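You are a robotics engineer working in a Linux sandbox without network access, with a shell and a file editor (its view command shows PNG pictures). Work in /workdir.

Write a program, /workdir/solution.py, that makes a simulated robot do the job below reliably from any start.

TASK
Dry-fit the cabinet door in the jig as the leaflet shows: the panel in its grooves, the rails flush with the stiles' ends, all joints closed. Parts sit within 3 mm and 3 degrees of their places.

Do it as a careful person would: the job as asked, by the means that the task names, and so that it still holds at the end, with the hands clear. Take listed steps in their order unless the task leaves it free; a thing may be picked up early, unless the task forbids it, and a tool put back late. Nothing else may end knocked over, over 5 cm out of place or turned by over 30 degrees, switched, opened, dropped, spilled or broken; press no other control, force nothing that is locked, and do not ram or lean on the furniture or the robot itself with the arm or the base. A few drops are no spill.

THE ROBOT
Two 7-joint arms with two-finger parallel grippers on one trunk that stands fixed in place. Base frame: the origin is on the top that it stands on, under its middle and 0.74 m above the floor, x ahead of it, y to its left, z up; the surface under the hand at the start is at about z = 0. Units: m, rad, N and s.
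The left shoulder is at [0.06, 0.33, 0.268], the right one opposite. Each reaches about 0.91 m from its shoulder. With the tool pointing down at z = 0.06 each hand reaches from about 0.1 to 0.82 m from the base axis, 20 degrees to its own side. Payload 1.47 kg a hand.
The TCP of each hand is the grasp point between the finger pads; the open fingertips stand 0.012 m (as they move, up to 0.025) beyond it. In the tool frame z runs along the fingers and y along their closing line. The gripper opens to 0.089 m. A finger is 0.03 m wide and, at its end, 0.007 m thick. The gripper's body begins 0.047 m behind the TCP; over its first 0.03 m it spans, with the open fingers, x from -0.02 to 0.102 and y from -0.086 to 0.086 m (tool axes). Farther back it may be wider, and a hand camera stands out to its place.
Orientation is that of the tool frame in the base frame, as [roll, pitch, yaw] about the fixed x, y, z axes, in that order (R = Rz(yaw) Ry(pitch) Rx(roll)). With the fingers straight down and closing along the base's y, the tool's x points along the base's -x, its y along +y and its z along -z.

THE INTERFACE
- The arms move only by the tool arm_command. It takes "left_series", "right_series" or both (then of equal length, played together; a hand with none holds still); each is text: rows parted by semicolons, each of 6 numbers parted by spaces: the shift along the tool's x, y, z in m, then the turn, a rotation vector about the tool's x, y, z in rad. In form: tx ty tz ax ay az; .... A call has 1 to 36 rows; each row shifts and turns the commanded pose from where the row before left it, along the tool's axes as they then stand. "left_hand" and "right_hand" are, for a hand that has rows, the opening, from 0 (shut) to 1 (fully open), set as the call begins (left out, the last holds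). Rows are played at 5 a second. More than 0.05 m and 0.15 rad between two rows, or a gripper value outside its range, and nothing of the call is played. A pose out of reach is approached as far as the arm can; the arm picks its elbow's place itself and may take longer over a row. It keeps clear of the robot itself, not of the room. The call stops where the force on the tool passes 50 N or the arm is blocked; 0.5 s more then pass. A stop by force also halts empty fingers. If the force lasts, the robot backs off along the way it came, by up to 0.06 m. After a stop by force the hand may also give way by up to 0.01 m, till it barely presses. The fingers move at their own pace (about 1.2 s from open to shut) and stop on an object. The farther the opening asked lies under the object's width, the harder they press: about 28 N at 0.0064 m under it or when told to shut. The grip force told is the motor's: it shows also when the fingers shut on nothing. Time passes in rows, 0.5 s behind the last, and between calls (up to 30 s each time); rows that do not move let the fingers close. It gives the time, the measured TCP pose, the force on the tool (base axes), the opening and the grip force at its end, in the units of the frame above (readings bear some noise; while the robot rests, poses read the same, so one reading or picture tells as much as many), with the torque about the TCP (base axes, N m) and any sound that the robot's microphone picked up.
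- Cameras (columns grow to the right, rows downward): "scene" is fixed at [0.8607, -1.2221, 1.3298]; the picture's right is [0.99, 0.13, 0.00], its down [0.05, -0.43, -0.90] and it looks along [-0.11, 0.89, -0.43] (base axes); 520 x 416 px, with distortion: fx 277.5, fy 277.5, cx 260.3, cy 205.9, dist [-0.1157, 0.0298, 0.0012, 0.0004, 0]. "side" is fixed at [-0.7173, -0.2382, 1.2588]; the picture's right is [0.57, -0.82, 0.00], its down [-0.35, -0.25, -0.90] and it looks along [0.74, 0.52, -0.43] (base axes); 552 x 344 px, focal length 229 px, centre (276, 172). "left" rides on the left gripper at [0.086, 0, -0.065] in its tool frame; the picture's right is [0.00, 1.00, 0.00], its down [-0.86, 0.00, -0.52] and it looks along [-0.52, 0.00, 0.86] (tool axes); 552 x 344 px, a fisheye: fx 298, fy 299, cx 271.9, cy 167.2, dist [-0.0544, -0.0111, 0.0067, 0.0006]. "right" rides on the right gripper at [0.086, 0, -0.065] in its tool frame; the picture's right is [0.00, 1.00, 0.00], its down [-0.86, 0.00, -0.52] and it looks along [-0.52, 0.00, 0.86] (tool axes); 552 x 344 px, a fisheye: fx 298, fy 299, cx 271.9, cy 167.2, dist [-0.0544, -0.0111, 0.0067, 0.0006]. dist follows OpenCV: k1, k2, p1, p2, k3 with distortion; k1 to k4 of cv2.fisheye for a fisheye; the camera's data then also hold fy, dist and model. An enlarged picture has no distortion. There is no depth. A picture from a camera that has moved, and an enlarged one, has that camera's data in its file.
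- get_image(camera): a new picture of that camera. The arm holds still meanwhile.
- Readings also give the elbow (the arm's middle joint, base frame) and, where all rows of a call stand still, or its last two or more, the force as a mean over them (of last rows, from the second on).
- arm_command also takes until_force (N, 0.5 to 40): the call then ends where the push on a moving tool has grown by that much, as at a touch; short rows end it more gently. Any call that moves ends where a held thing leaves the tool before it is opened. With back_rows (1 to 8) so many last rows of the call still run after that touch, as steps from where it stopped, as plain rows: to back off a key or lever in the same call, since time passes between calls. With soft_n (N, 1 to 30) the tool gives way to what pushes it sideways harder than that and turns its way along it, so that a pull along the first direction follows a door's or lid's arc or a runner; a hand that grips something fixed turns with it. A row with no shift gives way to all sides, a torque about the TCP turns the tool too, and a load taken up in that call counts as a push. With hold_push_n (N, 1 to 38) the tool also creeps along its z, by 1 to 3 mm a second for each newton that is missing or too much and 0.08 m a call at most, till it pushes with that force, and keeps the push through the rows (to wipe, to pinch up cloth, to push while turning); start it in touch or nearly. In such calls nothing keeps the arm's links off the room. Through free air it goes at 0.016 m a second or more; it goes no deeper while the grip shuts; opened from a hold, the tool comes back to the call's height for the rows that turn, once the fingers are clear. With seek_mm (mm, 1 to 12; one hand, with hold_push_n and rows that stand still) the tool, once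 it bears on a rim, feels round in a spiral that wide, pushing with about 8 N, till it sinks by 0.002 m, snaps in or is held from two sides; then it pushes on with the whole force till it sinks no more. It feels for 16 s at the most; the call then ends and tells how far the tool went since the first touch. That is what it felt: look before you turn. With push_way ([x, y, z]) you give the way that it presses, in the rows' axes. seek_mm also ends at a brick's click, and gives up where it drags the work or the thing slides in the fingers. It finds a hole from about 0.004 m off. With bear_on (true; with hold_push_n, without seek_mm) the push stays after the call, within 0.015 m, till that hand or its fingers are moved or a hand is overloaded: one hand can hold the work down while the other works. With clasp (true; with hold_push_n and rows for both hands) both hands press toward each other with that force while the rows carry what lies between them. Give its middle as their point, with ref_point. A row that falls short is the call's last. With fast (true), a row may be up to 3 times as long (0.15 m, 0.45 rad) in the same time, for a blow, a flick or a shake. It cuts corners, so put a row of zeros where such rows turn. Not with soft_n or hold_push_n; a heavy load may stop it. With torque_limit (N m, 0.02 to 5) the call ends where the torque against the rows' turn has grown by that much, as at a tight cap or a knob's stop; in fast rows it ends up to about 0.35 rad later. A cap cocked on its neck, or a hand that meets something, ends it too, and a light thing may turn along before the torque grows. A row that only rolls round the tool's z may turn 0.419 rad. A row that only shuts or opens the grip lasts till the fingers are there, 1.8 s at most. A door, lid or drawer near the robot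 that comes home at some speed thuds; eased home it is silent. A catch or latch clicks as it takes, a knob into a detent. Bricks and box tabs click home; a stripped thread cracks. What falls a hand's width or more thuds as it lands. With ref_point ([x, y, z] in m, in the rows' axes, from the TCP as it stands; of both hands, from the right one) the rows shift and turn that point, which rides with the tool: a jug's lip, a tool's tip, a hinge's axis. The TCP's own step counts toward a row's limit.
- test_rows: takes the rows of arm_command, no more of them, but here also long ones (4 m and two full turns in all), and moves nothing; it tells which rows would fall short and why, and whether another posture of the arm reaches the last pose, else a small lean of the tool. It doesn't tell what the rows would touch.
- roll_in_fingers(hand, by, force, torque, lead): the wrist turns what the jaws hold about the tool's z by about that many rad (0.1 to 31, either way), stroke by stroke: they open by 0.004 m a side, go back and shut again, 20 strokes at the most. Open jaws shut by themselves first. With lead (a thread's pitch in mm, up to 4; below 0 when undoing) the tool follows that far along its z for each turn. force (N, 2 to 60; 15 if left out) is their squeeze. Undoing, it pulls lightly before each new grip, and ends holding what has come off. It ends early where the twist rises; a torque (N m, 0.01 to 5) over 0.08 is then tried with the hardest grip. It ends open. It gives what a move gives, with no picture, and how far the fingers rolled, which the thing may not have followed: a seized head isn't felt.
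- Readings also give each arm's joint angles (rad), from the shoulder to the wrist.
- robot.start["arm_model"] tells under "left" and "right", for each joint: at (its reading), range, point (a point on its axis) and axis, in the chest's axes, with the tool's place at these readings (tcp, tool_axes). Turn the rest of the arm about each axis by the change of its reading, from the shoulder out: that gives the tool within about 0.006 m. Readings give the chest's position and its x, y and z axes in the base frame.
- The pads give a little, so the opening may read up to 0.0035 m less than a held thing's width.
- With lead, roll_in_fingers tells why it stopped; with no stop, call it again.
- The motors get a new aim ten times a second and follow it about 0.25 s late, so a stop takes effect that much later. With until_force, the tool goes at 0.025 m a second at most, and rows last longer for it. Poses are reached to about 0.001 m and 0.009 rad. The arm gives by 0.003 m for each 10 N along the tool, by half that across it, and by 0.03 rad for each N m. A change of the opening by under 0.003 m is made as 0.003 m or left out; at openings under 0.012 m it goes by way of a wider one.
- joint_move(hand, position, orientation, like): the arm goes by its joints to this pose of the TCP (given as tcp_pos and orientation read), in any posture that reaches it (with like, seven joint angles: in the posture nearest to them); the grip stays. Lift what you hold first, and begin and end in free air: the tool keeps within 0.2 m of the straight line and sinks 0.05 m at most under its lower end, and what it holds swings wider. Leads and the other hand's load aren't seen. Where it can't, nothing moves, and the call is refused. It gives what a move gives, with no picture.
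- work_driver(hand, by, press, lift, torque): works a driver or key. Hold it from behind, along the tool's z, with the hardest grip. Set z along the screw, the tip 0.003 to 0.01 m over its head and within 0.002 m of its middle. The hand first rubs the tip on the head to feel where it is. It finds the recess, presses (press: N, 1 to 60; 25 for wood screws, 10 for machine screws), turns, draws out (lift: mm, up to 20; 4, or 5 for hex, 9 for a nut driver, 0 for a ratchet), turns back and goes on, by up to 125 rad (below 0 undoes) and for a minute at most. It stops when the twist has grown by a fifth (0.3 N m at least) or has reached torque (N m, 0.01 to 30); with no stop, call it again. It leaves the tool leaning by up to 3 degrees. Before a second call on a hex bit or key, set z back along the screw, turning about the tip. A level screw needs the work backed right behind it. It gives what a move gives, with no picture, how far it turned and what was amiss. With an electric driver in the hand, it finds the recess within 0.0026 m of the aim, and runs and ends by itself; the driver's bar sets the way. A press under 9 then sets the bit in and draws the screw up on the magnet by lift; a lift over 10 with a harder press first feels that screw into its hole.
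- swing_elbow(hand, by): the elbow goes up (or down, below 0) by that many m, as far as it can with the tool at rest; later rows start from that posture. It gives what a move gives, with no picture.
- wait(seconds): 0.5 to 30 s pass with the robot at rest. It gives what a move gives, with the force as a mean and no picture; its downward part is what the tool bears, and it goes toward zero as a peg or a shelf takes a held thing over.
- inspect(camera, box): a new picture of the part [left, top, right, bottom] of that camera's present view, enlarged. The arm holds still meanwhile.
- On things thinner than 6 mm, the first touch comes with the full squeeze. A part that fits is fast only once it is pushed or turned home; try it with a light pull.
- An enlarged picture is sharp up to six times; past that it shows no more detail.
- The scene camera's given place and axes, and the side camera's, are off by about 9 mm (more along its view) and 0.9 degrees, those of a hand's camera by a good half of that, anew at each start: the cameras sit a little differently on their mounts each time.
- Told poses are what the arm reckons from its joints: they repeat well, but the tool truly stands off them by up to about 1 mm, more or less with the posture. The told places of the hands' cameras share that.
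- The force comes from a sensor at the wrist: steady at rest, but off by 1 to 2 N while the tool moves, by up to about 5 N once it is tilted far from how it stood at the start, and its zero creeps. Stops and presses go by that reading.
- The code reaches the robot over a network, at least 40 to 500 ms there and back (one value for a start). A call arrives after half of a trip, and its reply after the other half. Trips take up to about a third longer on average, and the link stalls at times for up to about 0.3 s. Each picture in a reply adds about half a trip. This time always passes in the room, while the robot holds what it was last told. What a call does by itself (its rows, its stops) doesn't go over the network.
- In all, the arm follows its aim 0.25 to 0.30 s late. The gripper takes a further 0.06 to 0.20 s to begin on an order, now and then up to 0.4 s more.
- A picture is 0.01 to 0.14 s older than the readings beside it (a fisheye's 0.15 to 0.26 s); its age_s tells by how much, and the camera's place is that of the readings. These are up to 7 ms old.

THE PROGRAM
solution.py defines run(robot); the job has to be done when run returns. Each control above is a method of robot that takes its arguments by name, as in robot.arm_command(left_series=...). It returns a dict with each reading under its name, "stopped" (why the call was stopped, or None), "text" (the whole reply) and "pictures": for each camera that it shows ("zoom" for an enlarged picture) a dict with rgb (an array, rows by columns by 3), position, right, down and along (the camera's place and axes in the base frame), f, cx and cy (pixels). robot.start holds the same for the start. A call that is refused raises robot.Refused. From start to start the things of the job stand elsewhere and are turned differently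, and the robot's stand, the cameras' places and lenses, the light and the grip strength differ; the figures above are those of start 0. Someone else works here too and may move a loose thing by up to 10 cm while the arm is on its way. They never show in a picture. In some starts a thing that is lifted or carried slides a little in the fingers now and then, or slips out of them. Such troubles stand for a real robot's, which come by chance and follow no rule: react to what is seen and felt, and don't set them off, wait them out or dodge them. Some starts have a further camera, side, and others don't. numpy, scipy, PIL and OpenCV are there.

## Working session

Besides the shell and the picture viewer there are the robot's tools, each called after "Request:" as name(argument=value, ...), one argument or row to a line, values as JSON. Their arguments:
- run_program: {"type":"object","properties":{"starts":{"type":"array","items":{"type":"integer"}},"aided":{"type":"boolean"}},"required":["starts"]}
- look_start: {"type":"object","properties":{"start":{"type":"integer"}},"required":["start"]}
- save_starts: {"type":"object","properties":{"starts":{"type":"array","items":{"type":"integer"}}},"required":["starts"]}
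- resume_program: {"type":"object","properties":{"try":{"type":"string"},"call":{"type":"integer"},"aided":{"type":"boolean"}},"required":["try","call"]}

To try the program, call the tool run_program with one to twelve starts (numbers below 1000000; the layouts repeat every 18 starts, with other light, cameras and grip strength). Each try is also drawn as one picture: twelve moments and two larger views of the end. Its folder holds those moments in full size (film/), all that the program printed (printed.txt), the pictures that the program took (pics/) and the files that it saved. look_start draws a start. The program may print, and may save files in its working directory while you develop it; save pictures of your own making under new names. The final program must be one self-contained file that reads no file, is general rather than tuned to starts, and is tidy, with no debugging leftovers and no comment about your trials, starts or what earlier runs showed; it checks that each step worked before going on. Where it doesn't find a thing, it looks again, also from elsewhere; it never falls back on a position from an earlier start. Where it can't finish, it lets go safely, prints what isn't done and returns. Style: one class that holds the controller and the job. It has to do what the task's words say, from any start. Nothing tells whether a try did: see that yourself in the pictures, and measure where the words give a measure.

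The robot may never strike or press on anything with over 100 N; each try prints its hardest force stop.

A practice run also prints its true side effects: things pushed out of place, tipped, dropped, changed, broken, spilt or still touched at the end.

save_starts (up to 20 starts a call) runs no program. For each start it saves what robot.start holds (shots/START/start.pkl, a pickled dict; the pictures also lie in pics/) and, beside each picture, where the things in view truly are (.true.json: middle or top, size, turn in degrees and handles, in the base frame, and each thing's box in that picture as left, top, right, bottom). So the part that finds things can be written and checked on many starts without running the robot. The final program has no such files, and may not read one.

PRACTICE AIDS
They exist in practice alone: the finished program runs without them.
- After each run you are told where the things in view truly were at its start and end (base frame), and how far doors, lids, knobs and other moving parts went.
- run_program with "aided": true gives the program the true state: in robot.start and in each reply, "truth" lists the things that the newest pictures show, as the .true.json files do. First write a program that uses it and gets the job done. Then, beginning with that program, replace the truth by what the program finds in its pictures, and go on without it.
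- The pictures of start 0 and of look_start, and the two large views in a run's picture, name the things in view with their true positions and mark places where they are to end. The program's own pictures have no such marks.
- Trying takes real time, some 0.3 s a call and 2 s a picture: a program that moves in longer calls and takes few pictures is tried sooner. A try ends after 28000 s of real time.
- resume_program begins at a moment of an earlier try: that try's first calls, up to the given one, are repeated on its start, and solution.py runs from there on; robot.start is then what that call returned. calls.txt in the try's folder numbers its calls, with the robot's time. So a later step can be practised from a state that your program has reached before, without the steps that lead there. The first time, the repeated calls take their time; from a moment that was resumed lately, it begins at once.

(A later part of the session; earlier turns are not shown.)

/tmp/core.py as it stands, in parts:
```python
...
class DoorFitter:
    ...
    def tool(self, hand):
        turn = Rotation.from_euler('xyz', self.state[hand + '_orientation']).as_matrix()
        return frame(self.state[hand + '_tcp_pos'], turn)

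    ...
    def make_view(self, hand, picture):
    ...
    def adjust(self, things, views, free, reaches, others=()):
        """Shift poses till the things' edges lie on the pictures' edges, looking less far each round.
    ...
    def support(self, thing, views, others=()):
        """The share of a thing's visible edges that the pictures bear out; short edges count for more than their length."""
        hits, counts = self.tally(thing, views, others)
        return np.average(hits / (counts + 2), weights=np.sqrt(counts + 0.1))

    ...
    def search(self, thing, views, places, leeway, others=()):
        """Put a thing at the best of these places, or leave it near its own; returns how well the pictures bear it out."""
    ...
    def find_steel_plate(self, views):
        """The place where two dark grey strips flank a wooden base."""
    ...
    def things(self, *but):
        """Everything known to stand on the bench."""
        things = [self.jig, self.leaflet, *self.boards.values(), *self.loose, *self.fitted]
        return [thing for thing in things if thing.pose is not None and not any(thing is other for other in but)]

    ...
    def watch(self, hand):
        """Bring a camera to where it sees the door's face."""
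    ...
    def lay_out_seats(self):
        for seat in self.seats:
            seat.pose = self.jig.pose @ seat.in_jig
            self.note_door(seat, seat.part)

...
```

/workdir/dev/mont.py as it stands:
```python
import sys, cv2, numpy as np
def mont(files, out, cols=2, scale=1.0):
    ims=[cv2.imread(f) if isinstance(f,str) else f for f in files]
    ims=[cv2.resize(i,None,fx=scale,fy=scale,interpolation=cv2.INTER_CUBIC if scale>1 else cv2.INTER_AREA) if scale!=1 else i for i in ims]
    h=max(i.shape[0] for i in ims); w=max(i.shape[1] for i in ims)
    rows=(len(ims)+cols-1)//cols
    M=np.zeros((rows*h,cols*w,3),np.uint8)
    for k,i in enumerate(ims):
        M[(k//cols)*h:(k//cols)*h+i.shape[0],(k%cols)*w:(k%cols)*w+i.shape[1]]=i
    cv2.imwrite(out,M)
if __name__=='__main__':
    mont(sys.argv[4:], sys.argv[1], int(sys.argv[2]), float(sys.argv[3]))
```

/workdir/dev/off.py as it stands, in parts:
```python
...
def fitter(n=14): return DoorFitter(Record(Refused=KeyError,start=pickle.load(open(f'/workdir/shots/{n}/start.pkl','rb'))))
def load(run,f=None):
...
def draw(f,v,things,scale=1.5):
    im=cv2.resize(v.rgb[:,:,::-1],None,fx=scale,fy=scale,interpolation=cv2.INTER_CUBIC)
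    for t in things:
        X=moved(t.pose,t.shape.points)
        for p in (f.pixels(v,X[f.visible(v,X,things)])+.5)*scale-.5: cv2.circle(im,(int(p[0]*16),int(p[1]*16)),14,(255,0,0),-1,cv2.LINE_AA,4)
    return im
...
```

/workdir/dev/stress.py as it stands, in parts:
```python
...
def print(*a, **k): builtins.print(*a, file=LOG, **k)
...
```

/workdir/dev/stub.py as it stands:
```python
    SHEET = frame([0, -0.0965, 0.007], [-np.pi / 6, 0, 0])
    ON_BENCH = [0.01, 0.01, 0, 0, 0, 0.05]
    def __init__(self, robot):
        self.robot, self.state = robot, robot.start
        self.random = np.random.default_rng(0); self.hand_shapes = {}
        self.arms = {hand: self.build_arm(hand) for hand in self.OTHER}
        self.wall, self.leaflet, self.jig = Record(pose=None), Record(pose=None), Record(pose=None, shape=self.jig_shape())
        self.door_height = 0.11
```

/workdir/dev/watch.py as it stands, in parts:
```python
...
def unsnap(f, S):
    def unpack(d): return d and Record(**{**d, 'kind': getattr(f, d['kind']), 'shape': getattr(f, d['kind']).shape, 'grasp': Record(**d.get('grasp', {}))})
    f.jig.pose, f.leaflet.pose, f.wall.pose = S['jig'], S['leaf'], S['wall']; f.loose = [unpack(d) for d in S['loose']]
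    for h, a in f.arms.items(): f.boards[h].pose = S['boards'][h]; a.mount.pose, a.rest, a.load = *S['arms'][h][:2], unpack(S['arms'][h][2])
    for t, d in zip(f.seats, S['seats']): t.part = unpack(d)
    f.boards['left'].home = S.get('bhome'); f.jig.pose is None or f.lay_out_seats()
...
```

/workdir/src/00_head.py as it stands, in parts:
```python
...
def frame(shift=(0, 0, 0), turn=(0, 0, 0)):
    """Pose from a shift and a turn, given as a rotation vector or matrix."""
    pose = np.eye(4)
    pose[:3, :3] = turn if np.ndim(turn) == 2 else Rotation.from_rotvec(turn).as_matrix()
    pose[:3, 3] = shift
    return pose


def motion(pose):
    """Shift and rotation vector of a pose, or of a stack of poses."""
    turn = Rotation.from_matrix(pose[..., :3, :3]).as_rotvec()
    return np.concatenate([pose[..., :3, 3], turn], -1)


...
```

View /tmp/m319.png

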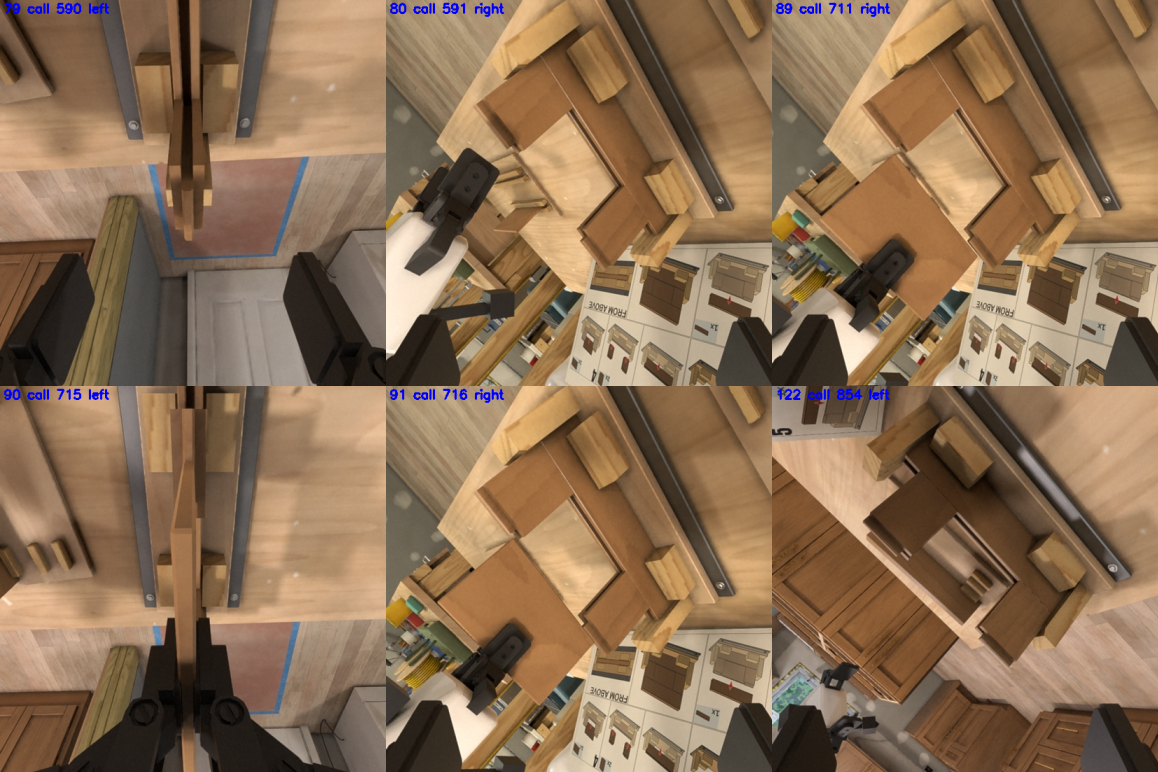

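View /tmp/m.png

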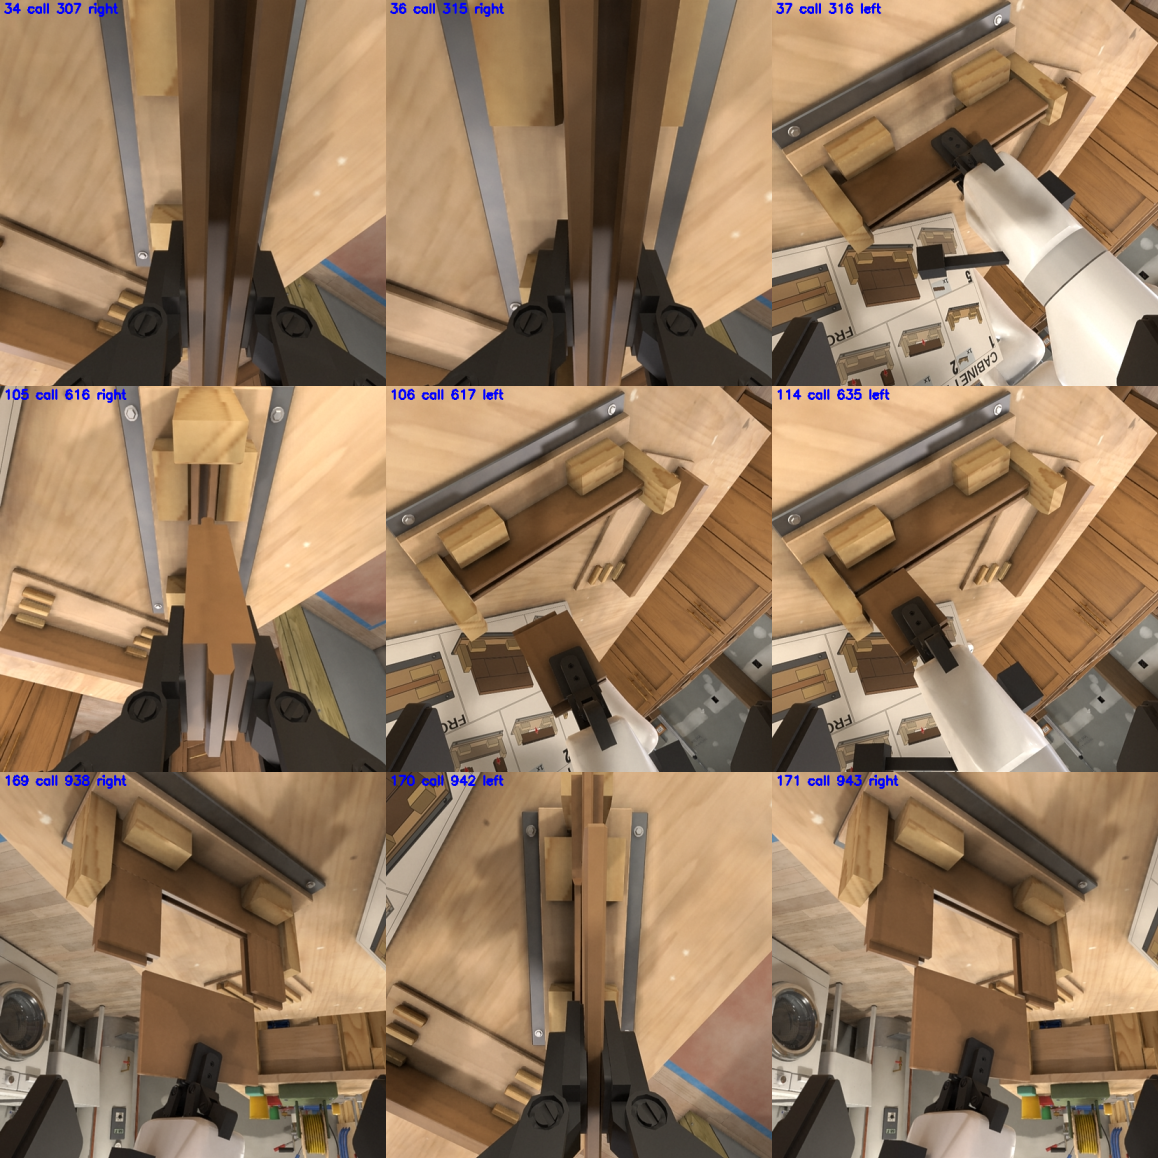

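```bash
cd /workdir && cut -c1-170 runs/045_start314/log.txt | sed -n '1,11p;136,175p'; grep -h calibrate runs/045_start3*/log.txt | sed -E 's/<[0-9]+>//g' | paste - - | head -14; sed -n 1,30p dev/off.py; cat dev/pics.py
```

```text
<0><1><2><3>calibrate right 0.62 [0.5018 0.0087 2.2224]
<4><5>find leaflet 0.7 [0.2061 0.0275 1.5859]
<6><7><8>find rod over the left arm 0.5 [-0.0026  0.5142  0.0033]
<9><10>find leaflet 0.68 [ 0.2099 -0.0579  1.6121]
<11><12>find leaflet 0.71 [ 0.2092 -0.0609  1.6054]
<13><14>find leaflet 0.69 [0.2035 0.0268 1.6085]
<15><16><17><18>calibrate left 0.79 [0.4993 0.0093 2.2118]
<19><20><21><22>   find stile [0.37, 0.29]
   find stile [0.37, 0.29]
   find panel [0.82, 0.81, 0.71]
   find rail [0.8, 0.8, 0.79]
   lower 0 1 [28.4 1.2 -90.5|3 3 0] [-0.4, 0.8, -0.5] [0.0, 0.01, 0.0] True
<182><183>   gauge 0.77 [0.86, 0.76] slip [-0.0 -0.1 -0.1|0 -1 -0] short 93.7
<184><185>   gauge 0.74 [0.88, 0.65] slip [2.4 -0.2 -1.0|-1 -1 -1] off [2.6 -3.0 -26.2|2 -1 -3]
<186><187>   gauge 0.7 [0.87, 0.65] slip [-1.7 0.1 0.5|1 0 1] off [-1.6 0.6 0.2|3 -1 -2]
   lower 0 -1 [28.8 1.0 -91.5|-3 -1 -4] [-1.0, 1.3, 0.8] [0.15, 0.03, -0.01] True
<188><189>   gauge 0.72 [0.86, 0.65] slip [0.2 0.1 0.1|0 1 1] short 95.2
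<190><191>   gauge 0.77 [0.88, 0.74] slip [-1.0 -0.2 -0.7|1 -7 -2] off [-2.3 1.0 -27.0|-3 -9 -1]
<192><193>   gauge 0.75 [0.88, 0.74] slip [-0.5 0.1 0.8|-0 -0 -0] off [-0.0 0.6 0.4|1 3 -3]
   lower 1 0 [1.6 0.6 -4.3|-1 -2 1] [-1.3, 0.2, 0.4] [-0.12, 0.04, -0.03] True
<194><195>   gauge 0.66 [0.88, 0.74] slip [-1.4 -0.0 3.4|1 -30 1] short 2.8
<196><197>   gauge 0.84 [0.87, 0.76] slip [1.7 -0.1 -0.7|-0 25 1] off [2.8 -0.6 -27.0|-4 -3 3]
<198><199>   gauge 0.78 [0.86, 0.76] slip [0.4 0.2 0.9|-1 4 0] off [0.2 -0.2 0.2|3 4 4]
   lower -1 0 [30.3 1.3 -90.6|-4 -8 -5] [-0.3, 0.3, -0.7] [0.01, 0.04, -0.01] True
<200><201>   gauge 0.82 [0.86, 0.76] slip [-0.4 -0.2 -0.3|-0 -2 1] short 95.3
1024 Setback: the panel does not go in.
<202><203>   check bottom stile 0.87 [-0.2 -0.0 -0.0|0 0 0]
   check first rail 0.76 [-0.5 0.0 0.0|-0 11 0]
   check second rail 0.64 [0.6 -0.0 0.0|0 2 -0]
<204><205><206><207>   find panel [0.78, 0.73, 0.73]
<208><209><210>   examine panel 0.73 [0.1 -1.1 -2.0|-7 -0 -0]
1161 panel None None
   drag left board [0.473 0.403 0.   ] to [0.473 0.543] 0.0 2 [-0.  0. -1.] 0.048 2
   touch left [0.4 0.4 -0.4|-0 -7 -2] [-0.2  0.   0.6]
   hauled None 0.0313 [-0.5, 0.3, -0.8] [-0.1 1.0 0.6|9 2 -2]
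<211><212><213><214>   find panel [0.8, 0.79, 0.79]
<215><216><217>   examine panel 0.79 [0.4 -1.2 0.2|-3 5 5]
1295 panel None None
   drag left panel [0.363 0.463 0.008] to [0.41 0.36] -0.0 2 [-0.1 -0.  -1. ] 0.0 4
<218>   sight left 0.83 [-0.5 0.2 1.3|-0 -0 -0]
   touch left [0.4 -0.4 1.2|5 4 2] [ 0.5 -0.1 -0.1]
   nudged None [0.6 -0.4 0.4|-5 -4 0]
<219><220><221><222>   find panel [0.77, 0.76, 0.76]
<223><224><225>   examine panel 0.76 [0.7 2.1 -0.5|8 -9 -18]
1407 panel None None
   drag left panel [0.406 0.377 0.003] to [0.565 0.132] -0.05 19 [ 0.3 -0.3 -0.9] 0.069 13
<226>   sight left 0.85 [-0.5 -0.1 0.8|0 0 0]
   touch left [-1.3 1.2 0.5|0 -4 -1] [ 0.1 -0.3  0.4]
   dragged None [0.1, 0.0, 6.6] [0.12, -0.54, 0.04] [-3.0 1.6 4.2|-12 -2 11]
<227><228><229><230>   find panel [0.81, 0.81, 0.78]
<231><232><233>   examine panel 0.77 [-1.0 2.2 -0.1|4 -1 -21]
calibrate right 0.8 [0.4467 0.0349 2.4813]	calibrate left 0.81 [0.4464 0.0355 2.485 ]
calibrate right 0.76 [ 0.4776 -0.0633  3.0175]	calibrate left 0.83 [ 0.4757 -0.0633  3.0109]
calibrate right 0.62 [0.5018 0.0087 2.2224]	calibrate left 0.79 [0.4993 0.0093 2.2118]
calibrate right 0.82 [0.4798 0.1215 2.9928]	calibrate left 0.82 [0.4785 0.1206 3.0032]
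calibrate right 0.77 [0.5519 0.0291 2.0172]	calibrate left 0.79 [0.5513 0.0292 2.0204]
calibrate right 0.84 [0.5494 0.0668 2.0319]	calibrate left 0.81 [0.5488 0.0665 2.0351]
calibrate right 0.8 [ 0.5258 -0.0166  3.0667]	calibrate left 0.81 [ 0.526  -0.0171  3.0714]
calibrate right 0.81 [ 0.5156 -0.0661  3.0937]	calibrate left 0.81 [ 0.5144 -0.0653  3.105 ]
calibrate right 0.77 [0.4556 0.0293 2.04  ]	calibrate left 0.82 [0.4543 0.0295 2.0392]
calibrate right 0.73 [0.5241 0.0552 0.9962]	calibrate left 0.74 [0.5259 0.0535 1.004 ]
calibrate right 0.79 [0.4554 0.0622 1.6083]	calibrate left 0.81 [0.4569 0.0608 1.6231]
calibrate right 0.81 [0.5555 0.0646 1.6238]	calibrate right 0.83 [ 0.4748 -0.0073  0.1923]
calibrate left 0.84 [ 0.4736 -0.0074  0.1967]	
import sys,types,glob,pickle,time,os; sys.path.insert(0,'/workdir/dev')
import numpy as np, cv2
from mont import mont
np.set_printoptions(precision=4,suppress=True,linewidth=200)
files=sorted(glob.glob('/workdir/src/*.py')); src=''.join(open(f).read() for f in files)
if '__init__' not in src: src+=open('/workdir/dev/stub.py').read()
open(f'/tmp/core{os.getpid()}','w').write(src); os.replace(f'/tmp/core{os.getpid()}','/tmp/core.py'); sys.path.insert(0,'/tmp'); from core import *
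def fitter(n=14): return DoorFitter(Record(Refused=KeyError,start=pickle.load(open(f'/workdir/shots/{n}/start.pkl','rb'))))
def load(run,f=None):
    f=f or fitter(); V=[]
    for c in pickle.load(open(f'/workdir/runs/{run}/pics.pkl','rb')):
        if c is None: V.append(None); continue
        if 'state' in c: f.state=c['state']
        else:
            f.state=dict(f.state)
            for h,q in c['q'].items():
                T=f.forward(h,q)[0][0]; f.state.update({h+'_joint angles':q,h+'_tcp_pos':T[:3,3],h+'_orientation':Rotation.from_matrix(T[:3,:3]).as_euler('xyz')})
        v=f.make_view(c['hand'],c); v.rgb=c['rgb']; v.c=c; V.append(v)
    return f,V
def draw(f,v,things,scale=1.5):
    im=cv2.resize(v.rgb[:,:,::-1],None,fx=scale,fy=scale,interpolation=cv2.INTER_CUBIC)
    for t in things:
        X=moved(t.pose,t.shape.points)
        for p in (f.pixels(v,X[f.visible(v,X,things)])+.5)*scale-.5: cv2.circle(im,(int(p[0]*16),int(p[1]*16)),14,(255,0,0),-1,cv2.LINE_AA,4)
    return im
def calib(f,V,hand='right'):
    f.jig.pose=f.find_steel_plate(V); f.adjust([f.jig],V,[(f.jig,f.ON_BENCH),(f.arms[hand].mount,[.006,.006,.012,.012,.012,.012])],(20,16,16,12,12,8,8,6,4,3,2,2))
def ray(f,v,u,w):
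    C=f.camera(v); return C[:3,3],unit(C[:3,:3]@np.r_[(np.array([u,w])-v.centre)/v.focal,1])
def tri(R):
import sys,pickle,cv2
from mont import mont
P=pickle.load(open(f'/workdir/runs/{sys.argv[1]}/pics.pkl','rb')); ims=[]
for k in map(int,sys.argv[4:]):
    im=P[k]['rgb'][:,:,::-1].copy(); cv2.putText(im,f"{k%len(P)} call {P[k]['call']} {P[k]['hand']}",(5,18),0,.6,(255,0,0),2); ims.append(im)
mont(ims,'/tmp/m.png',int(sys.argv[2]),float(sys.argv[3]))
```

```bash
cd /workdir; ls -la runs/*/pics.pkl | awk '{print $5,$9}' | tail -40 | tr '\n' ' '; cat > dev/t_cal.py <<'E'
import sys; sys.path.insert(0,'/workdir/dev')
from off import *
import itertools
def first_views(run):
    f=fitter(); V=[]
    P=pickle.load(open(f'/workdir/runs/{run}/pics.pkl','rb'))
    for c in P:
        if 'calibrate' not in c['stack']: continue
        f.state=c['state']; v=f.make_view(c['hand'],c); v.rgb=c['rgb']; v.c=c; V.append(v)
    return f,V
if __name__=='__main__':
  for run in sys.argv[1:]:
    f,V=first_views(run)
    for hand in ('right','left'):
        views=[v for v in V if v.c['hand']==hand][:4]
        mount,jig=f.arms[hand].mount,Record(shape=f.jig.shape); guess=f.find_steel_plate(views); fits=[]; t=time.time()
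        R=(20,16,16,12,12,8,8,8,6,6,4,4,3,2,2)
        def fit(p,m,first):
            jig.pose,mount.pose=p,m
            f.adjust([jig],views,[(jig,f.ON_BENCH),(mount,f.ON_MOUNT)],R[first:]); fits.append((f.support(jig,views),jig.pose,mount.pose))
        for shift,first in itertools.product((0,.02,-.02),(0,5)): fit(guess@frame([shift,0,0]),np.eye(4),first)
        for k in range(12):
            q,p,m=max(fits,key=lambda x:x[0]); a,b=f.random.normal(0,[f.ON_BENCH/4,f.ON_MOUNT/2]); fit(p@frame(a[:3],a[3:]),m@frame(b[:3],b[3:]),8)
        b0=max(fits[:6],key=lambda x:x[0]); b1=max(fits,key=lambda x:x[0])
        print(run,hand,np.round([x[0] for x in fits],2),motion(b0[1])[[0,1,5]],motion(b1[1])[[0,1,5]],(1000*motion(b0[2])).round(),(1000*motion(b1[2])).round(),round(time.time()-t,1),flush=True)
E
dev/py dev/t_cal.py 045_start314 045_start321 045_start313
```

```text
25681259 runs/030_start7/pics.pkl 15587039 runs/031_start1/pics.pkl 10087315 runs/031_start17/pics.pkl 13750695 runs/031_start6/pics.pkl 40349616 runs/036_start141421/pics.pkl 170356651 runs/041_start201/pics.pkl 277534617 runs/041_start202/pics.pkl 178608744 runs/041_start203/pics.pkl 180434169 runs/041_start207/pics.pkl 169442767 runs/041_start214/pics.pkl 145622513 runs/041_start215/pics.pkl 243658810 runs/041_start216/pics.pkl 177690777 runs/041_start217/pics.pkl 161189715 runs/041_start218/pics.pkl 184094335 runs/041_start219/pics.pkl 21065896 runs/042_start216/pics.pkl 94334886 runs/043_start220/pics.pkl 108991936 runs/043_start221/pics.pkl 153879137 runs/043_start222/pics.pkl 116319846 runs/043_start223/pics.pkl 139214172 runs/043_start224/pics.pkl 114486621 runs/043_start225/pics.pkl 144713199 runs/043_start226/pics.pkl 158454986 runs/043_start227/pics.pkl 92504839 runs/043_start228/pics.pkl 144717670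 runs/043_start229/pics.pkl 131893726 runs/043_start230/pics.pkl 123646814 runs/043_start231/pics.pkl 89749450 runs/045_start312/pics.pkl 84256284 runs/045_start313/pics.pkl 328799107 runs/045_start314/pics.pkl 116317163 runs/045_start315/pics.pkl 78760301 runs/045_start316/pics.pkl 86088971 runs/045_start317/pics.pkl 84256279 runs/045_start318/pics.pkl 176753445 runs/045_start319/pics.pkl 80593124 runs/045_start320/pics.pkl 95248837 runs/045_start321/pics.pkl 299480906 runs/045_start322/pics.pkl 82423465 runs/045_start323/pics.pkl 045_start314 right [0.49 0.4  0.34 0.31 0.62 0.42 0.79 0.79 0.79 0.57 0.58 0.36 0.55 0.79 0.79 0.74 0.65 0.65] [0.5018 0.0087 2.2224] [0.4999 0.009  2.1972] [ -3.   4.   4. -12. -12. -11.] [ -5.   8.   5.  -4. -15.   9.] 1.8
045_start314 left [0.79 0.59 0.45 0.35 0.79 0.37 0.79 0.79 0.6  0.41 0.79 0.79 0.79 0.34 0.41 0.41 0.48 0.45] [0.4993 0.0093 2.2111] [0.4993 0.0093 2.2124] [-5.  2.  6. -9.  3.  3.] [-6.  2.  6. -9.  4.  2.] 1.8
045_start321 right [0.73 0.73 0.42 0.41 0.73 0.73 0.73 0.73 0.73 0.54 0.45 0.33 0.73 0.73 0.73 0.73 0.73 0.73] [0.5241 0.0552 0.9962] [0.5239 0.0554 1.0011] [  4. -11.   5.  -9.  -5.  -7.] [  3. -11.   5. -10.  -3. -11.] 1.8
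045_start321 left [0.74 0.55 0.44 0.4  0.74 0.47 0.74 0.74 0.65 0.46 0.74 0.74 0.74 0.34 0.43 0.43 0.66 0.47] [0.5258 0.0536 1.0025] [0.5258 0.0536 1.0025] [-3. -2. -8. -1.  6.  3.] [-3. -2. -8. -1.  6.  3.] 1.7
045_start313 right [0.76 0.76 0.76 0.47 0.41 0.41 0.58 0.76 0.76 0.43 0.51 0.34 0.49 0.75 0.76 0.71 0.76 0.75] [ 0.4776 -0.0633  3.0175] [ 0.4782 -0.0634  3.0242] [-2. -4.  4. -2. 11. -4.] [ -3.  -4.   4.  -3.  16. -10.] 1.8
045_start313 left [0.56 0.54 0.83 0.48 0.42 0.4  0.83 0.83 0.79 0.58 0.83 0.83 0.83 0.37 0.46 0.51 0.57 0.6 ] [ 0.4757 -0.0633  3.0106] [ 0.4757 -0.0632  3.0136] [ -4.  -5. -11.  10.  -0.   5.] [ -4.  -5. -11.  10.   1.   2.] 1.7
```

```bash
cd /workdir && dev/py dev/pics.py 045_start319 4 0.6 58 59 60 63 64 66 72 78 2>&1 | tail -3; cat > dev/t_jig.py <<'E'
import sys; sys.path.insert(0,'/workdir/dev')
from off import *
exec(open('/workdir/dev/watch.py').read().split('class Watch')[0])
out={}
for run in sys.argv[1:]:
    f=fitter(); P=pickle.load(open(f'/workdir/runs/{run}/pics.pkl','rb'))
    idx=[i for i,c in enumerate(P) if 'door_views' in c['stack']][::2]
    for i in idx[::5]:
        unsnap(f,P[i]['snap']); true=f.jig.pose
        def sup(move):
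            V=[]
            for c in P[i:i+2]: f.state=c['state']; V.append(f.make_view(c['hand'],c))
            for h,a in f.arms.items():
                if a.load: a.load.pose=f.tool(h)@a.load.in_hand
            f.jig.pose=true@move; f.lay_out_seats()
            others=f.things(f.jig)+[a.load for a in f.arms.values() if a.load]
            f.adjust([f.jig],V,[(v,f.IN_VIEW) for v in V],(10,8,6,4,3,2,2),others)
            return f.support(f.jig,V,others)
        for name,m in [('0',(0,0,0))]+[(f'{a}{d}',np.eye(3)[k]*d/1000) for k,a in enumerate('xy') for d in (4,8,15,30,60)]:
            out.setdefault(name,[]).append(sup(frame(m)))
for k,v in out.items(): print(k,len(v),np.percentile(v,[0,5,25,50,75,95,100]).round(2))
E
dev/py dev/t_jig.py 045_start312 045_start313 045_start314 045_start316 045_start321 043_start224 041_start219
python3 - <<'E'
import re,glob
v=[]
for f in sorted(glob.glob('/workdir/runs/04[0135]_start*/log.txt')):
    if '322' in f: continue
    L=open(f).read().split('\n')
    for a,b in zip(L,L[1:]):
        m=re.search(r'check bottom stile ([\d.]+)',a)
        if m and 'check' not in b: v.append(float(m[1]))
print('uncovered bottom',len(v),sorted(v)[:8])
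c=[float(x) for f in glob.glob('/workdir/runs/*/log.txt') for x in re.findall(r'calibrate \w+ ([\d.]+)',open(f).read())]
print('calib',len(c),sorted(c)[:12])
E
```

```text
0 43 [0.72 0.73 0.77 0.79 0.81 0.84 0.86]
x4 43 [0.72 0.74 0.76 0.79 0.81 0.83 0.85]
x8 43 [0.47 0.5  0.56 0.63 0.72 0.79 0.81]
x15 43 [0.41 0.42 0.45 0.47 0.49 0.51 0.54]
x30 43 [0.37 0.38 0.41 0.44 0.46 0.48 0.55]
x60 43 [0.34 0.34 0.38 0.4  0.42 0.46 0.53]
y4 43 [0.61 0.69 0.73 0.77 0.78 0.82 0.82]
y8 43 [0.37 0.4  0.44 0.48 0.61 0.71 0.74]
y15 43 [0.33 0.33 0.37 0.39 0.41 0.44 0.47]
y30 43 [0.26 0.29 0.32 0.35 0.37 0.4  0.41]
y60 43 [0.2  0.22 0.25 0.28 0.31 0.35 0.35]
uncovered bottom 50 [0.49, 0.72, 0.74, 0.75, 0.75, 0.76, 0.76, 0.77]
calib 194 [0.62, 0.68, 0.69, 0.7, 0.72, 0.73, 0.73, 0.73, 0.74, 0.74, 0.74, 0.74]
```

View /tmp/m.png

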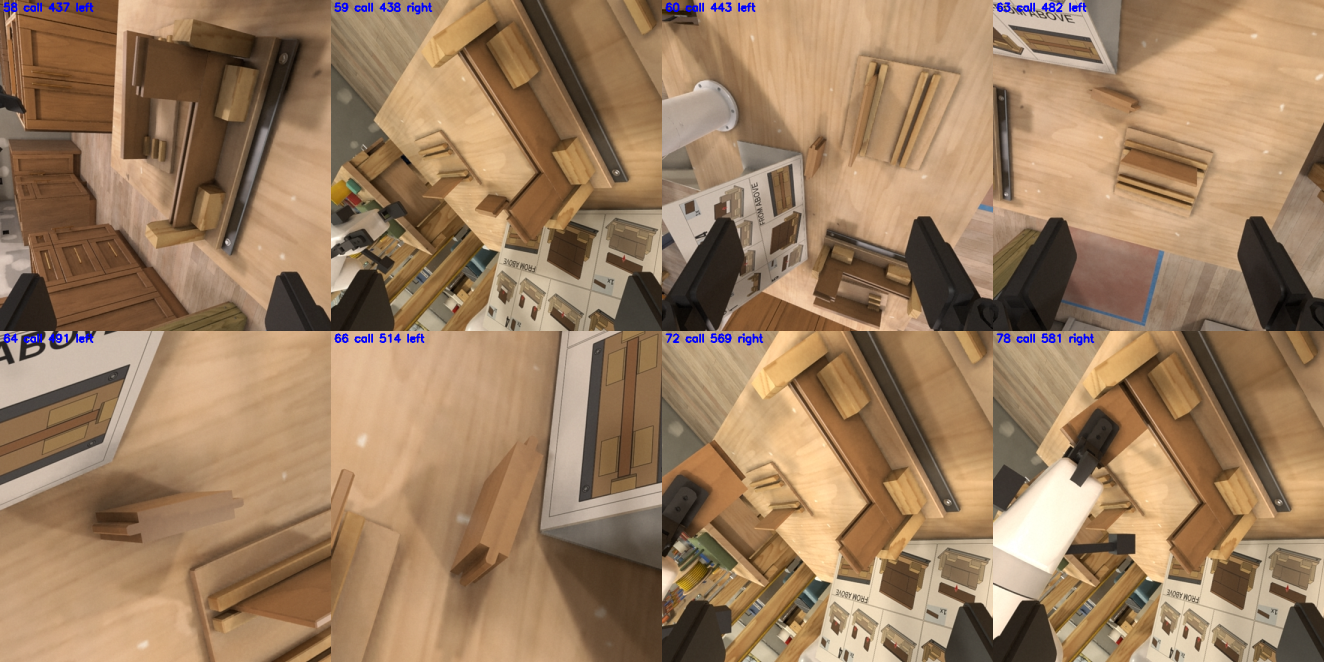

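```bash
cd /workdir && cat > dev/t_over.py <<'E'
import sys; sys.path.insert(0,'/workdir/dev')
from off import *
exec(open('/workdir/dev/watch.py').read().split('class Watch')[0])
run=sys.argv[1]; f=fitter(); P=pickle.load(open(f'/workdir/runs/{run}/pics.pkl','rb')); ims=[]
for i in map(int,sys.argv[4:]):
    c=P[i]; unsnap(f,c['snap']); f.state=c['state']; v=f.make_view(c['hand'],c); v.rgb=c['rgb']
    loads=[a.load for a in f.arms.values() if a.load]
    for h,a in f.arms.items():
        if a.load: a.load.pose=f.tool(h)@a.load.in_hand
    f.adjust([f.jig],[v],[(v,f.IN_VIEW)],(10,8,6,4,3,2,2),f.things(f.jig)+loads)
    im=draw(f,v,f.fitted,1.0); cv2.putText(im,str(i),(5,20),0,.7,(255,0,0),2); ims.append(im)
mont(ims,'/tmp/m.png',int(sys.argv[2]),float(sys.argv[3]))
E
dev/py dev/t_over.py 045_start319 3 0.8 87 89 91 97 109 121
```

```text
(no output)
```

View /tmp/m.png

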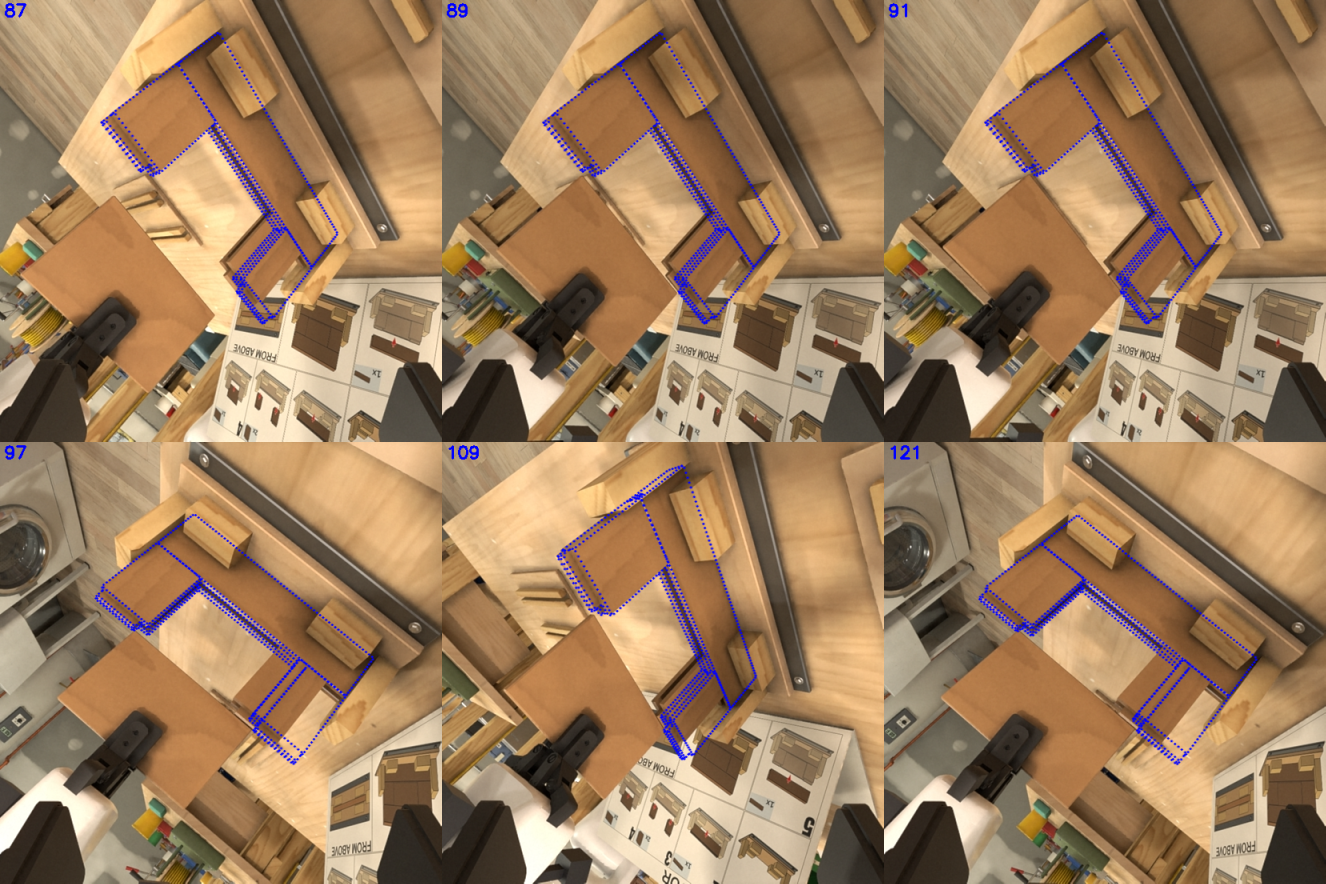

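```bash
cd /workdir && dev/py dev/t_over.py 045_start319 3 0.7 59 72 74 76 78 80; dev/py - <<'E'
import pickle,numpy as np
T=pickle.load(open('/workdir/runs/045_start319/trace.pkl','rb'))
for n,name,s,st in T:
    if 578<=n<=592 or 700<=n<=709: print(n,name,st[-3:],np.round(s['left_tcp_pos'],3),s['left_contact_force'],np.round(s['right_tcp_pos'],2),s['right_contact_force'],s['stopped'] and 'STOP')
E
```

```text
578 arm_command ['line_up', 'feel', 'play'] [ 0.607 -0.07   0.153] [-0.2, -0.9, -0.7] [ 0.53 -0.3   0.29] [0.8, 0.2, 2.3] None
579 wait ['gauge', 'door_views', 'picture'] [ 0.607 -0.07   0.153] [-0.3, -0.8, -0.6] [ 0.53 -0.3   0.29] [0.8, 0.1, 2.8] None
582 arm_command ['line_up', 'feel', 'play'] [ 0.606 -0.069  0.153] [-0.3, -0.8, -0.6] [ 0.53 -0.3   0.29] [1.0, 0.4, 2.6] None
583 arm_command ['lower', 'feel', 'play'] [ 0.607 -0.069  0.142] [-0.4, -1.0, -0.8] [ 0.53 -0.3   0.29] [1.1, 0.3, 2.5] None
584 arm_command ['lower', 'feel', 'play'] [ 0.608 -0.069  0.14 ] [-1.3, -0.9, 5.9] [ 0.53 -0.3   0.29] [0.9, 0.1, 2.5] None
585 arm_command ['release', 'grip', 'play'] [ 0.608 -0.069  0.14 ] [-0.2, -1.0, -0.4] [ 0.53 -0.3   0.29] [1.0, 0.1, 2.5] None
586 arm_command ['set_in', 'release', 'play'] [ 0.595 -0.068  0.179] [-0.5, -0.7, -0.7] [ 0.53 -0.3   0.29] [1.0, 0.2, 2.4] None
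587 arm_command ['rise', 'feel', 'play'] [ 0.595 -0.068  0.218] [-0.2, -0.7, -0.4] [ 0.53 -0.3   0.29] [0.9, 0.4, 2.3] None
588 arm_command ['set_in', 'grip', 'play'] [ 0.595 -0.068  0.218] [-0.4, -0.5, -0.2] [ 0.53 -0.3   0.29] [1.0, 0.4, 2.6] None
589 wait ['set_in', 'door_views', 'picture'] [ 0.595 -0.068  0.218] [-0.4, -0.6, -0.3] [ 0.53 -0.3   0.29] [0.9, 0.2, 2.3] None
592 arm_command ['travel', 'follow', 'play'] [ 0.595 -0.068  0.218] [-0.4, -0.6, -0.3] [ 0.47 -0.5   0.29] [0.7, 0.2, 2.0] None
700 swing_elbow ['travel', 'follow', 'swing'] [0.497 0.058 0.272] [1.7, -1.3, -1.0] [ 0.47 -0.49  0.29] [0.9, 0.7, 1.4] None
701 arm_command ['travel', 'follow', 'play'] [ 0.51  -0.01   0.281] [0.6, -1.3, -1.0] [ 0.47 -0.49  0.29] [0.8, 0.6, 1.3] None
702 arm_command ['travel', 'follow', 'play'] [ 0.52  -0.052  0.291] [-0.2, -0.8, -0.5] [ 0.47 -0.49  0.29] [0.8, 0.4, 1.4] None
703 arm_command ['travel', 'follow', 'play'] [ 0.516 -0.066  0.279] [-0.2, -0.6, -0.4] [ 0.47 -0.49  0.29] [0.8, 0.6, 1.4] None
704 arm_command ['travel', 'follow', 'play'] [ 0.516 -0.066  0.279] [-0.2, -0.7, -0.5] [ 0.53 -0.3   0.29] [1.0, 0.5, 1.6] None
705 wait ['gauge', 'door_views', 'picture'] [ 0.516 -0.066  0.279] [-0.1, -0.7, -0.6] [ 0.53 -0.3   0.29] [0.9, -0.2, 1.8] None
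708 arm_command ['line_up', 'feel', 'play'] [ 0.513 -0.065  0.249] [-0.3, -0.8, -0.7] [ 0.53 -0.3   0.29] [0.7, 0.4, 2.0] None
709 wait ['gauge', 'door_views', 'picture'] [ 0.513 -0.064  0.249] [-0.3, -1.3, -0.4] [ 0.53 -0.3   0.29] [0.8, -0.1, 1.8] None
```

View /tmp/m.png

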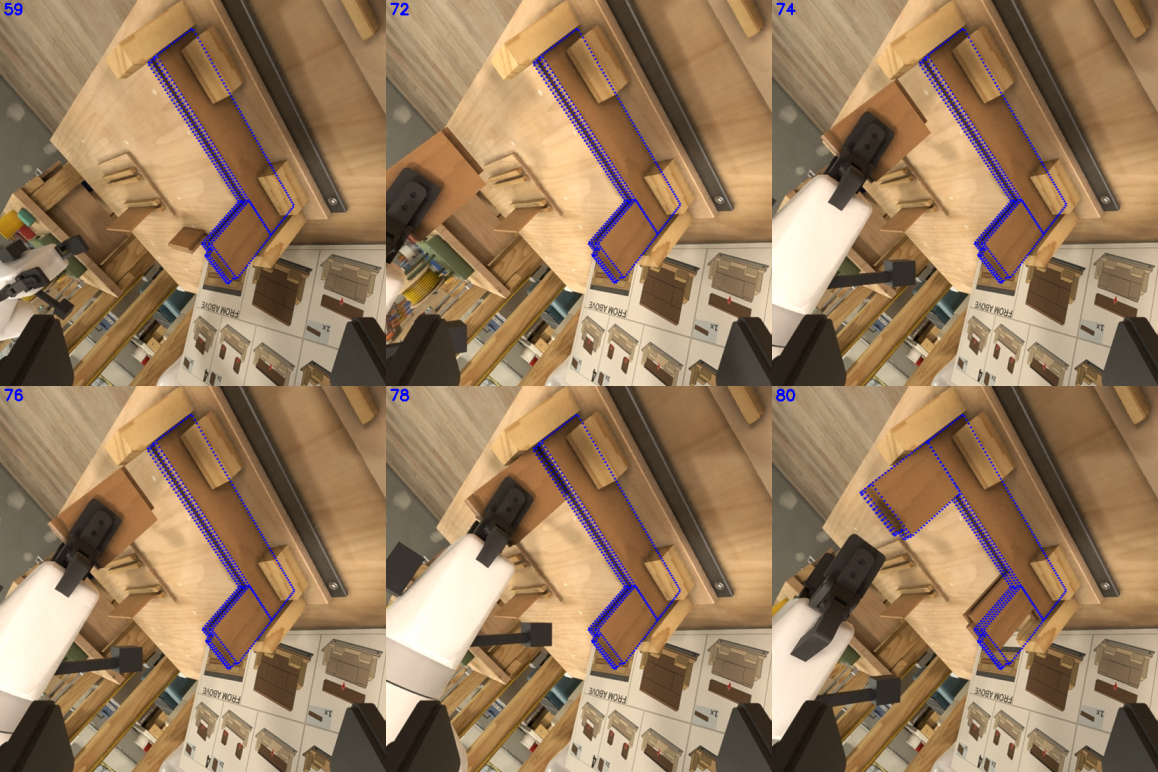

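```bash
cd /workdir; grep -n "def " src/20_arm.py; sed -n '/def work_space/,/def explore/p' src/20_arm.py | head -90; sed -n '/def travel/,$p' src/20_arm.py; grep -n "bench_views\|find_jig\|calibrate" src/*.py dev/*.py | grep -v t_cal
```

```text
17:    def build_arm(self, hand):
40:    def joints(self, hand):
43:    def tool(self, hand):
47:    def links(self, hand, postures):
55:    def forward(self, hand, postures):
64:    def elbow_height(self, hand, postures):
67:    def swivel(self, hand, postures):
74:    def reach(self, hand, postures, tools, rounds):
85:    def predict(self, hand, posture, tools):
95:    def body(self, hand, postures):
106:    def box(low, high, pose=np.eye(4), rounding=0.0):
111:    def distance(box, points):
116:    def gaps(self, hand, postures, low=False, other=None):
129:        def to_peer(points):
150:    def strain(self, hand, postures, gaps=None):
158:    def allowed(self, hand, postures):
166:    def postures_at(self, hand, tool):
192:    def posture_for(self, hand, *tools, **where):
212:    def spaced(path, step):
219:    def explore(self, hand, start, goal):
229:        def grow(tree, aim, need):
240:        def branch(tree, node):
255:    def ease(self, hand, path, rounds):
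262:        def terms(paths):
299:    def plan(self, hand, goal):
311:    def line(poses, step=0.03):
320:    def play(self, hand, poses, step=0.03, opening=None, **options):
335:    def swing(self, hand, aim):
346:    def travel(self, hand, goal):
351:    def rejoin(self, hand, path, rounds):
355:    def follow(self, hand, path):
383:    def fixtures(self):
398:    def sheet(self, pose):
401:    def work_space(self):
    def work_space(self):
        """Two boxes that a travelling hand stays out of: the loose parts' and the door's."""
        loose = self.box([0.2, -0.8, -0.1], [0.8, 0.9, 0.11])
        if self.jig.pose is None:
            return [loose, loose]
        return [loose, self.box([-0.125, -0.012, 0], [0.125, 0.012, self.door_height], self.jig.pose)]

    def travel(self, hand, goal):
        self.follow(hand, self.plan(hand, goal))
        if length(goal - self.joints(hand)) > 0.08:
            self.swing(hand, goal)

    def rejoin(self, hand, path, rounds):
        """Bend the beginning of a path to where the arm truly is."""
        return np.vstack([self.ease(hand, np.vstack([self.joints(hand), path[:35]]), rounds), path[35:]])

    def follow(self, hand, path):
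        """Go along a path of postures, in pieces short enough for the elbow to keep to it."""
        least, setbacks, came = 1, 0, [self.tool(hand)]
        for _ in range(200):
            tools, expected = self.forward(hand, path[:60])[0], path[:1]
            for tool in tools[1:]:
                expected = np.r_[expected, self.reach(hand, expected[-1:], tool, 3)[0]]
            room, steps = self.gaps(hand, expected).min(1), np.arange(len(tools))
            stray = length(self.body(hand, expected)[0] - self.body(hand, path[:60])[0])[:, 1].max(1) + 0.001 * steps
            safe = ((stray < 0.4 * room) | (steps <= least)) & (room > min(0.006, room[0] - 5e-4))
            count = np.cumprod(safe).sum() - 1
            if count and not self.play(hand, tools[1:count + 1]):
                self.swing(hand, path[count])
                if count == len(path) - 1:
                    return
                came += list(tools[1:count + 1])
                least = least + 1 if length(self.joints(hand) - path[0]) < 0.1 else 1
                path = self.rejoin(hand, path[count + 1:], 4)
                continue
            got = length(expected[:count + 1] - self.joints(hand)).argmin()
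            came += list(tools[1:got + 1])
            self.play(hand, came[:-8:-1], 0.015)
            came, setbacks = came[:-6] or came[:1], setbacks + (3 if count else 1)
            if setbacks > 4:
                break
            path = self.rejoin(hand, path[got:], 60)
        raise RuntimeError(f'the {hand} arm does not get through')

    def fixtures(self):
        """Boxes round what stands near the arms: the camera mast, the room and, last, the leaflet."""
        boxes = [self.box([0, 0, -0.15], [0, 0, 0.59], frame([0, 0, 0.15], [0, -0.274, 0]), 0.02),
                 self.box([-0.11, -0.04, 0.78], [-0.11, 0.04, 0.78], rounding=0.05)]
        if self.wall.pose is not None:
            at = self.wall.pose
            rod = self.box([0, -0.371, 0.46], [0, 0, 0.46], at, 0.009)
            stud = self.box([-0.045, 0.003, 0], [0.08, 0.05, 2], at)
            lamp = self.box([-0.125, -0.037, 0.45], [0.125, 0.037, 0.73], at @ frame([-0.354, -0.203, 0], [0, 0, 2.065]))
            beyond = [([-0.05, 0.41, 0], [0.05, 2, 2]), ([0, 0.5, 0], [1, 2, 2]), ([-1, -2, 0], [-0.31, 2, 2])]
            boxes += [rod, stud, lamp] + [self.box(low, high, at) for low, high in beyond]
        if self.leaflet.pose is not None:
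            return boxes + [self.sheet(self.leaflet.pose)]
        return boxes + [self.box([0.13, -0.25, 0], [0.33, 0.25, 0.265])]

    def sheet(self, pose):
        return self.box([-0.21, 0, 0], [0.21, 0.002, 0.297], pose @ self.SHEET, 0.009)

    def work_space(self):
        """Two boxes that a travelling hand stays out of: the loose parts' and the door's."""
        loose = self.box([0.2, -0.8, -0.1], [0.8, 0.9, 0.11])
        if self.jig.pose is None:
            return [loose, loose]
        return [loose, self.box([-0.125, -0.012, 0], [0.125, 0.012, self.door_height], self.jig.pose)]

src/00_head.py:63:        self.hand_shapes, self.at_rest, self.relooks, self.bench_views = {}, None, 0, []
src/60_handle.py:634:                self.find_jig()
src/70_job.py:17:    def calibrate(self, hand, guess=None):
src/70_job.py:30:        print('calibrate', hand, round(quality, 2), motion(pose)[[0, 1, 5]])  #D
src/70_job.py:33:        self.bench_views = views
src/70_job.py:36:    def find_jig(self):
src/70_job.py:37:        self.jig.pose = self.calibrate('right')
src/70_job.py:43:        self.bench_views = self.bench_views[:4] + views
src/70_job.py:49:        self.find(self.wall, self.bench_views + views, places, [self.jig, self.leaflet])
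src/70_job.py:132:        self.persist(self.find_jig)
src/70_job.py:140:        self.persist(self.calibrate, 'left', self.jig.pose)
dev/collect2.py:4:        w.tag = 'jig'; V = f.find_jig(); w.tag = 'leaf'; q, L = f.find_leaflet(); w.tag = 'wall'
dev/off.py:41:    f,V=load(RUNS[n],fitter(n)); f.views_of=lambda h,*a,**k:tag(V,'jig' if h=='right' else 'jigleft'); f.find_jig(); f.bv=f.bench_views; f.calibrate('left',f.jig.pose); f.lay_out_seats(); return f,V
dev/t_esc3.py:16:    f.find_jig=f.find_leaflet=f.find_wall=f.calibrate=lambda *a:0
dev/t_find.py:6:    f,V=ready(n); S,R=tag(V,'stiles'),tag(V,'rails'); f.bench_views=f.bv
dev/t_wall.py:10:    f.bench_views=V[:6]; it=iter([V[6:8],V[8:9]]); f.views_of=lambda *a,**k: next(it); f.find_wall(); q=round(f.support(f.wall,V,O),2)
```

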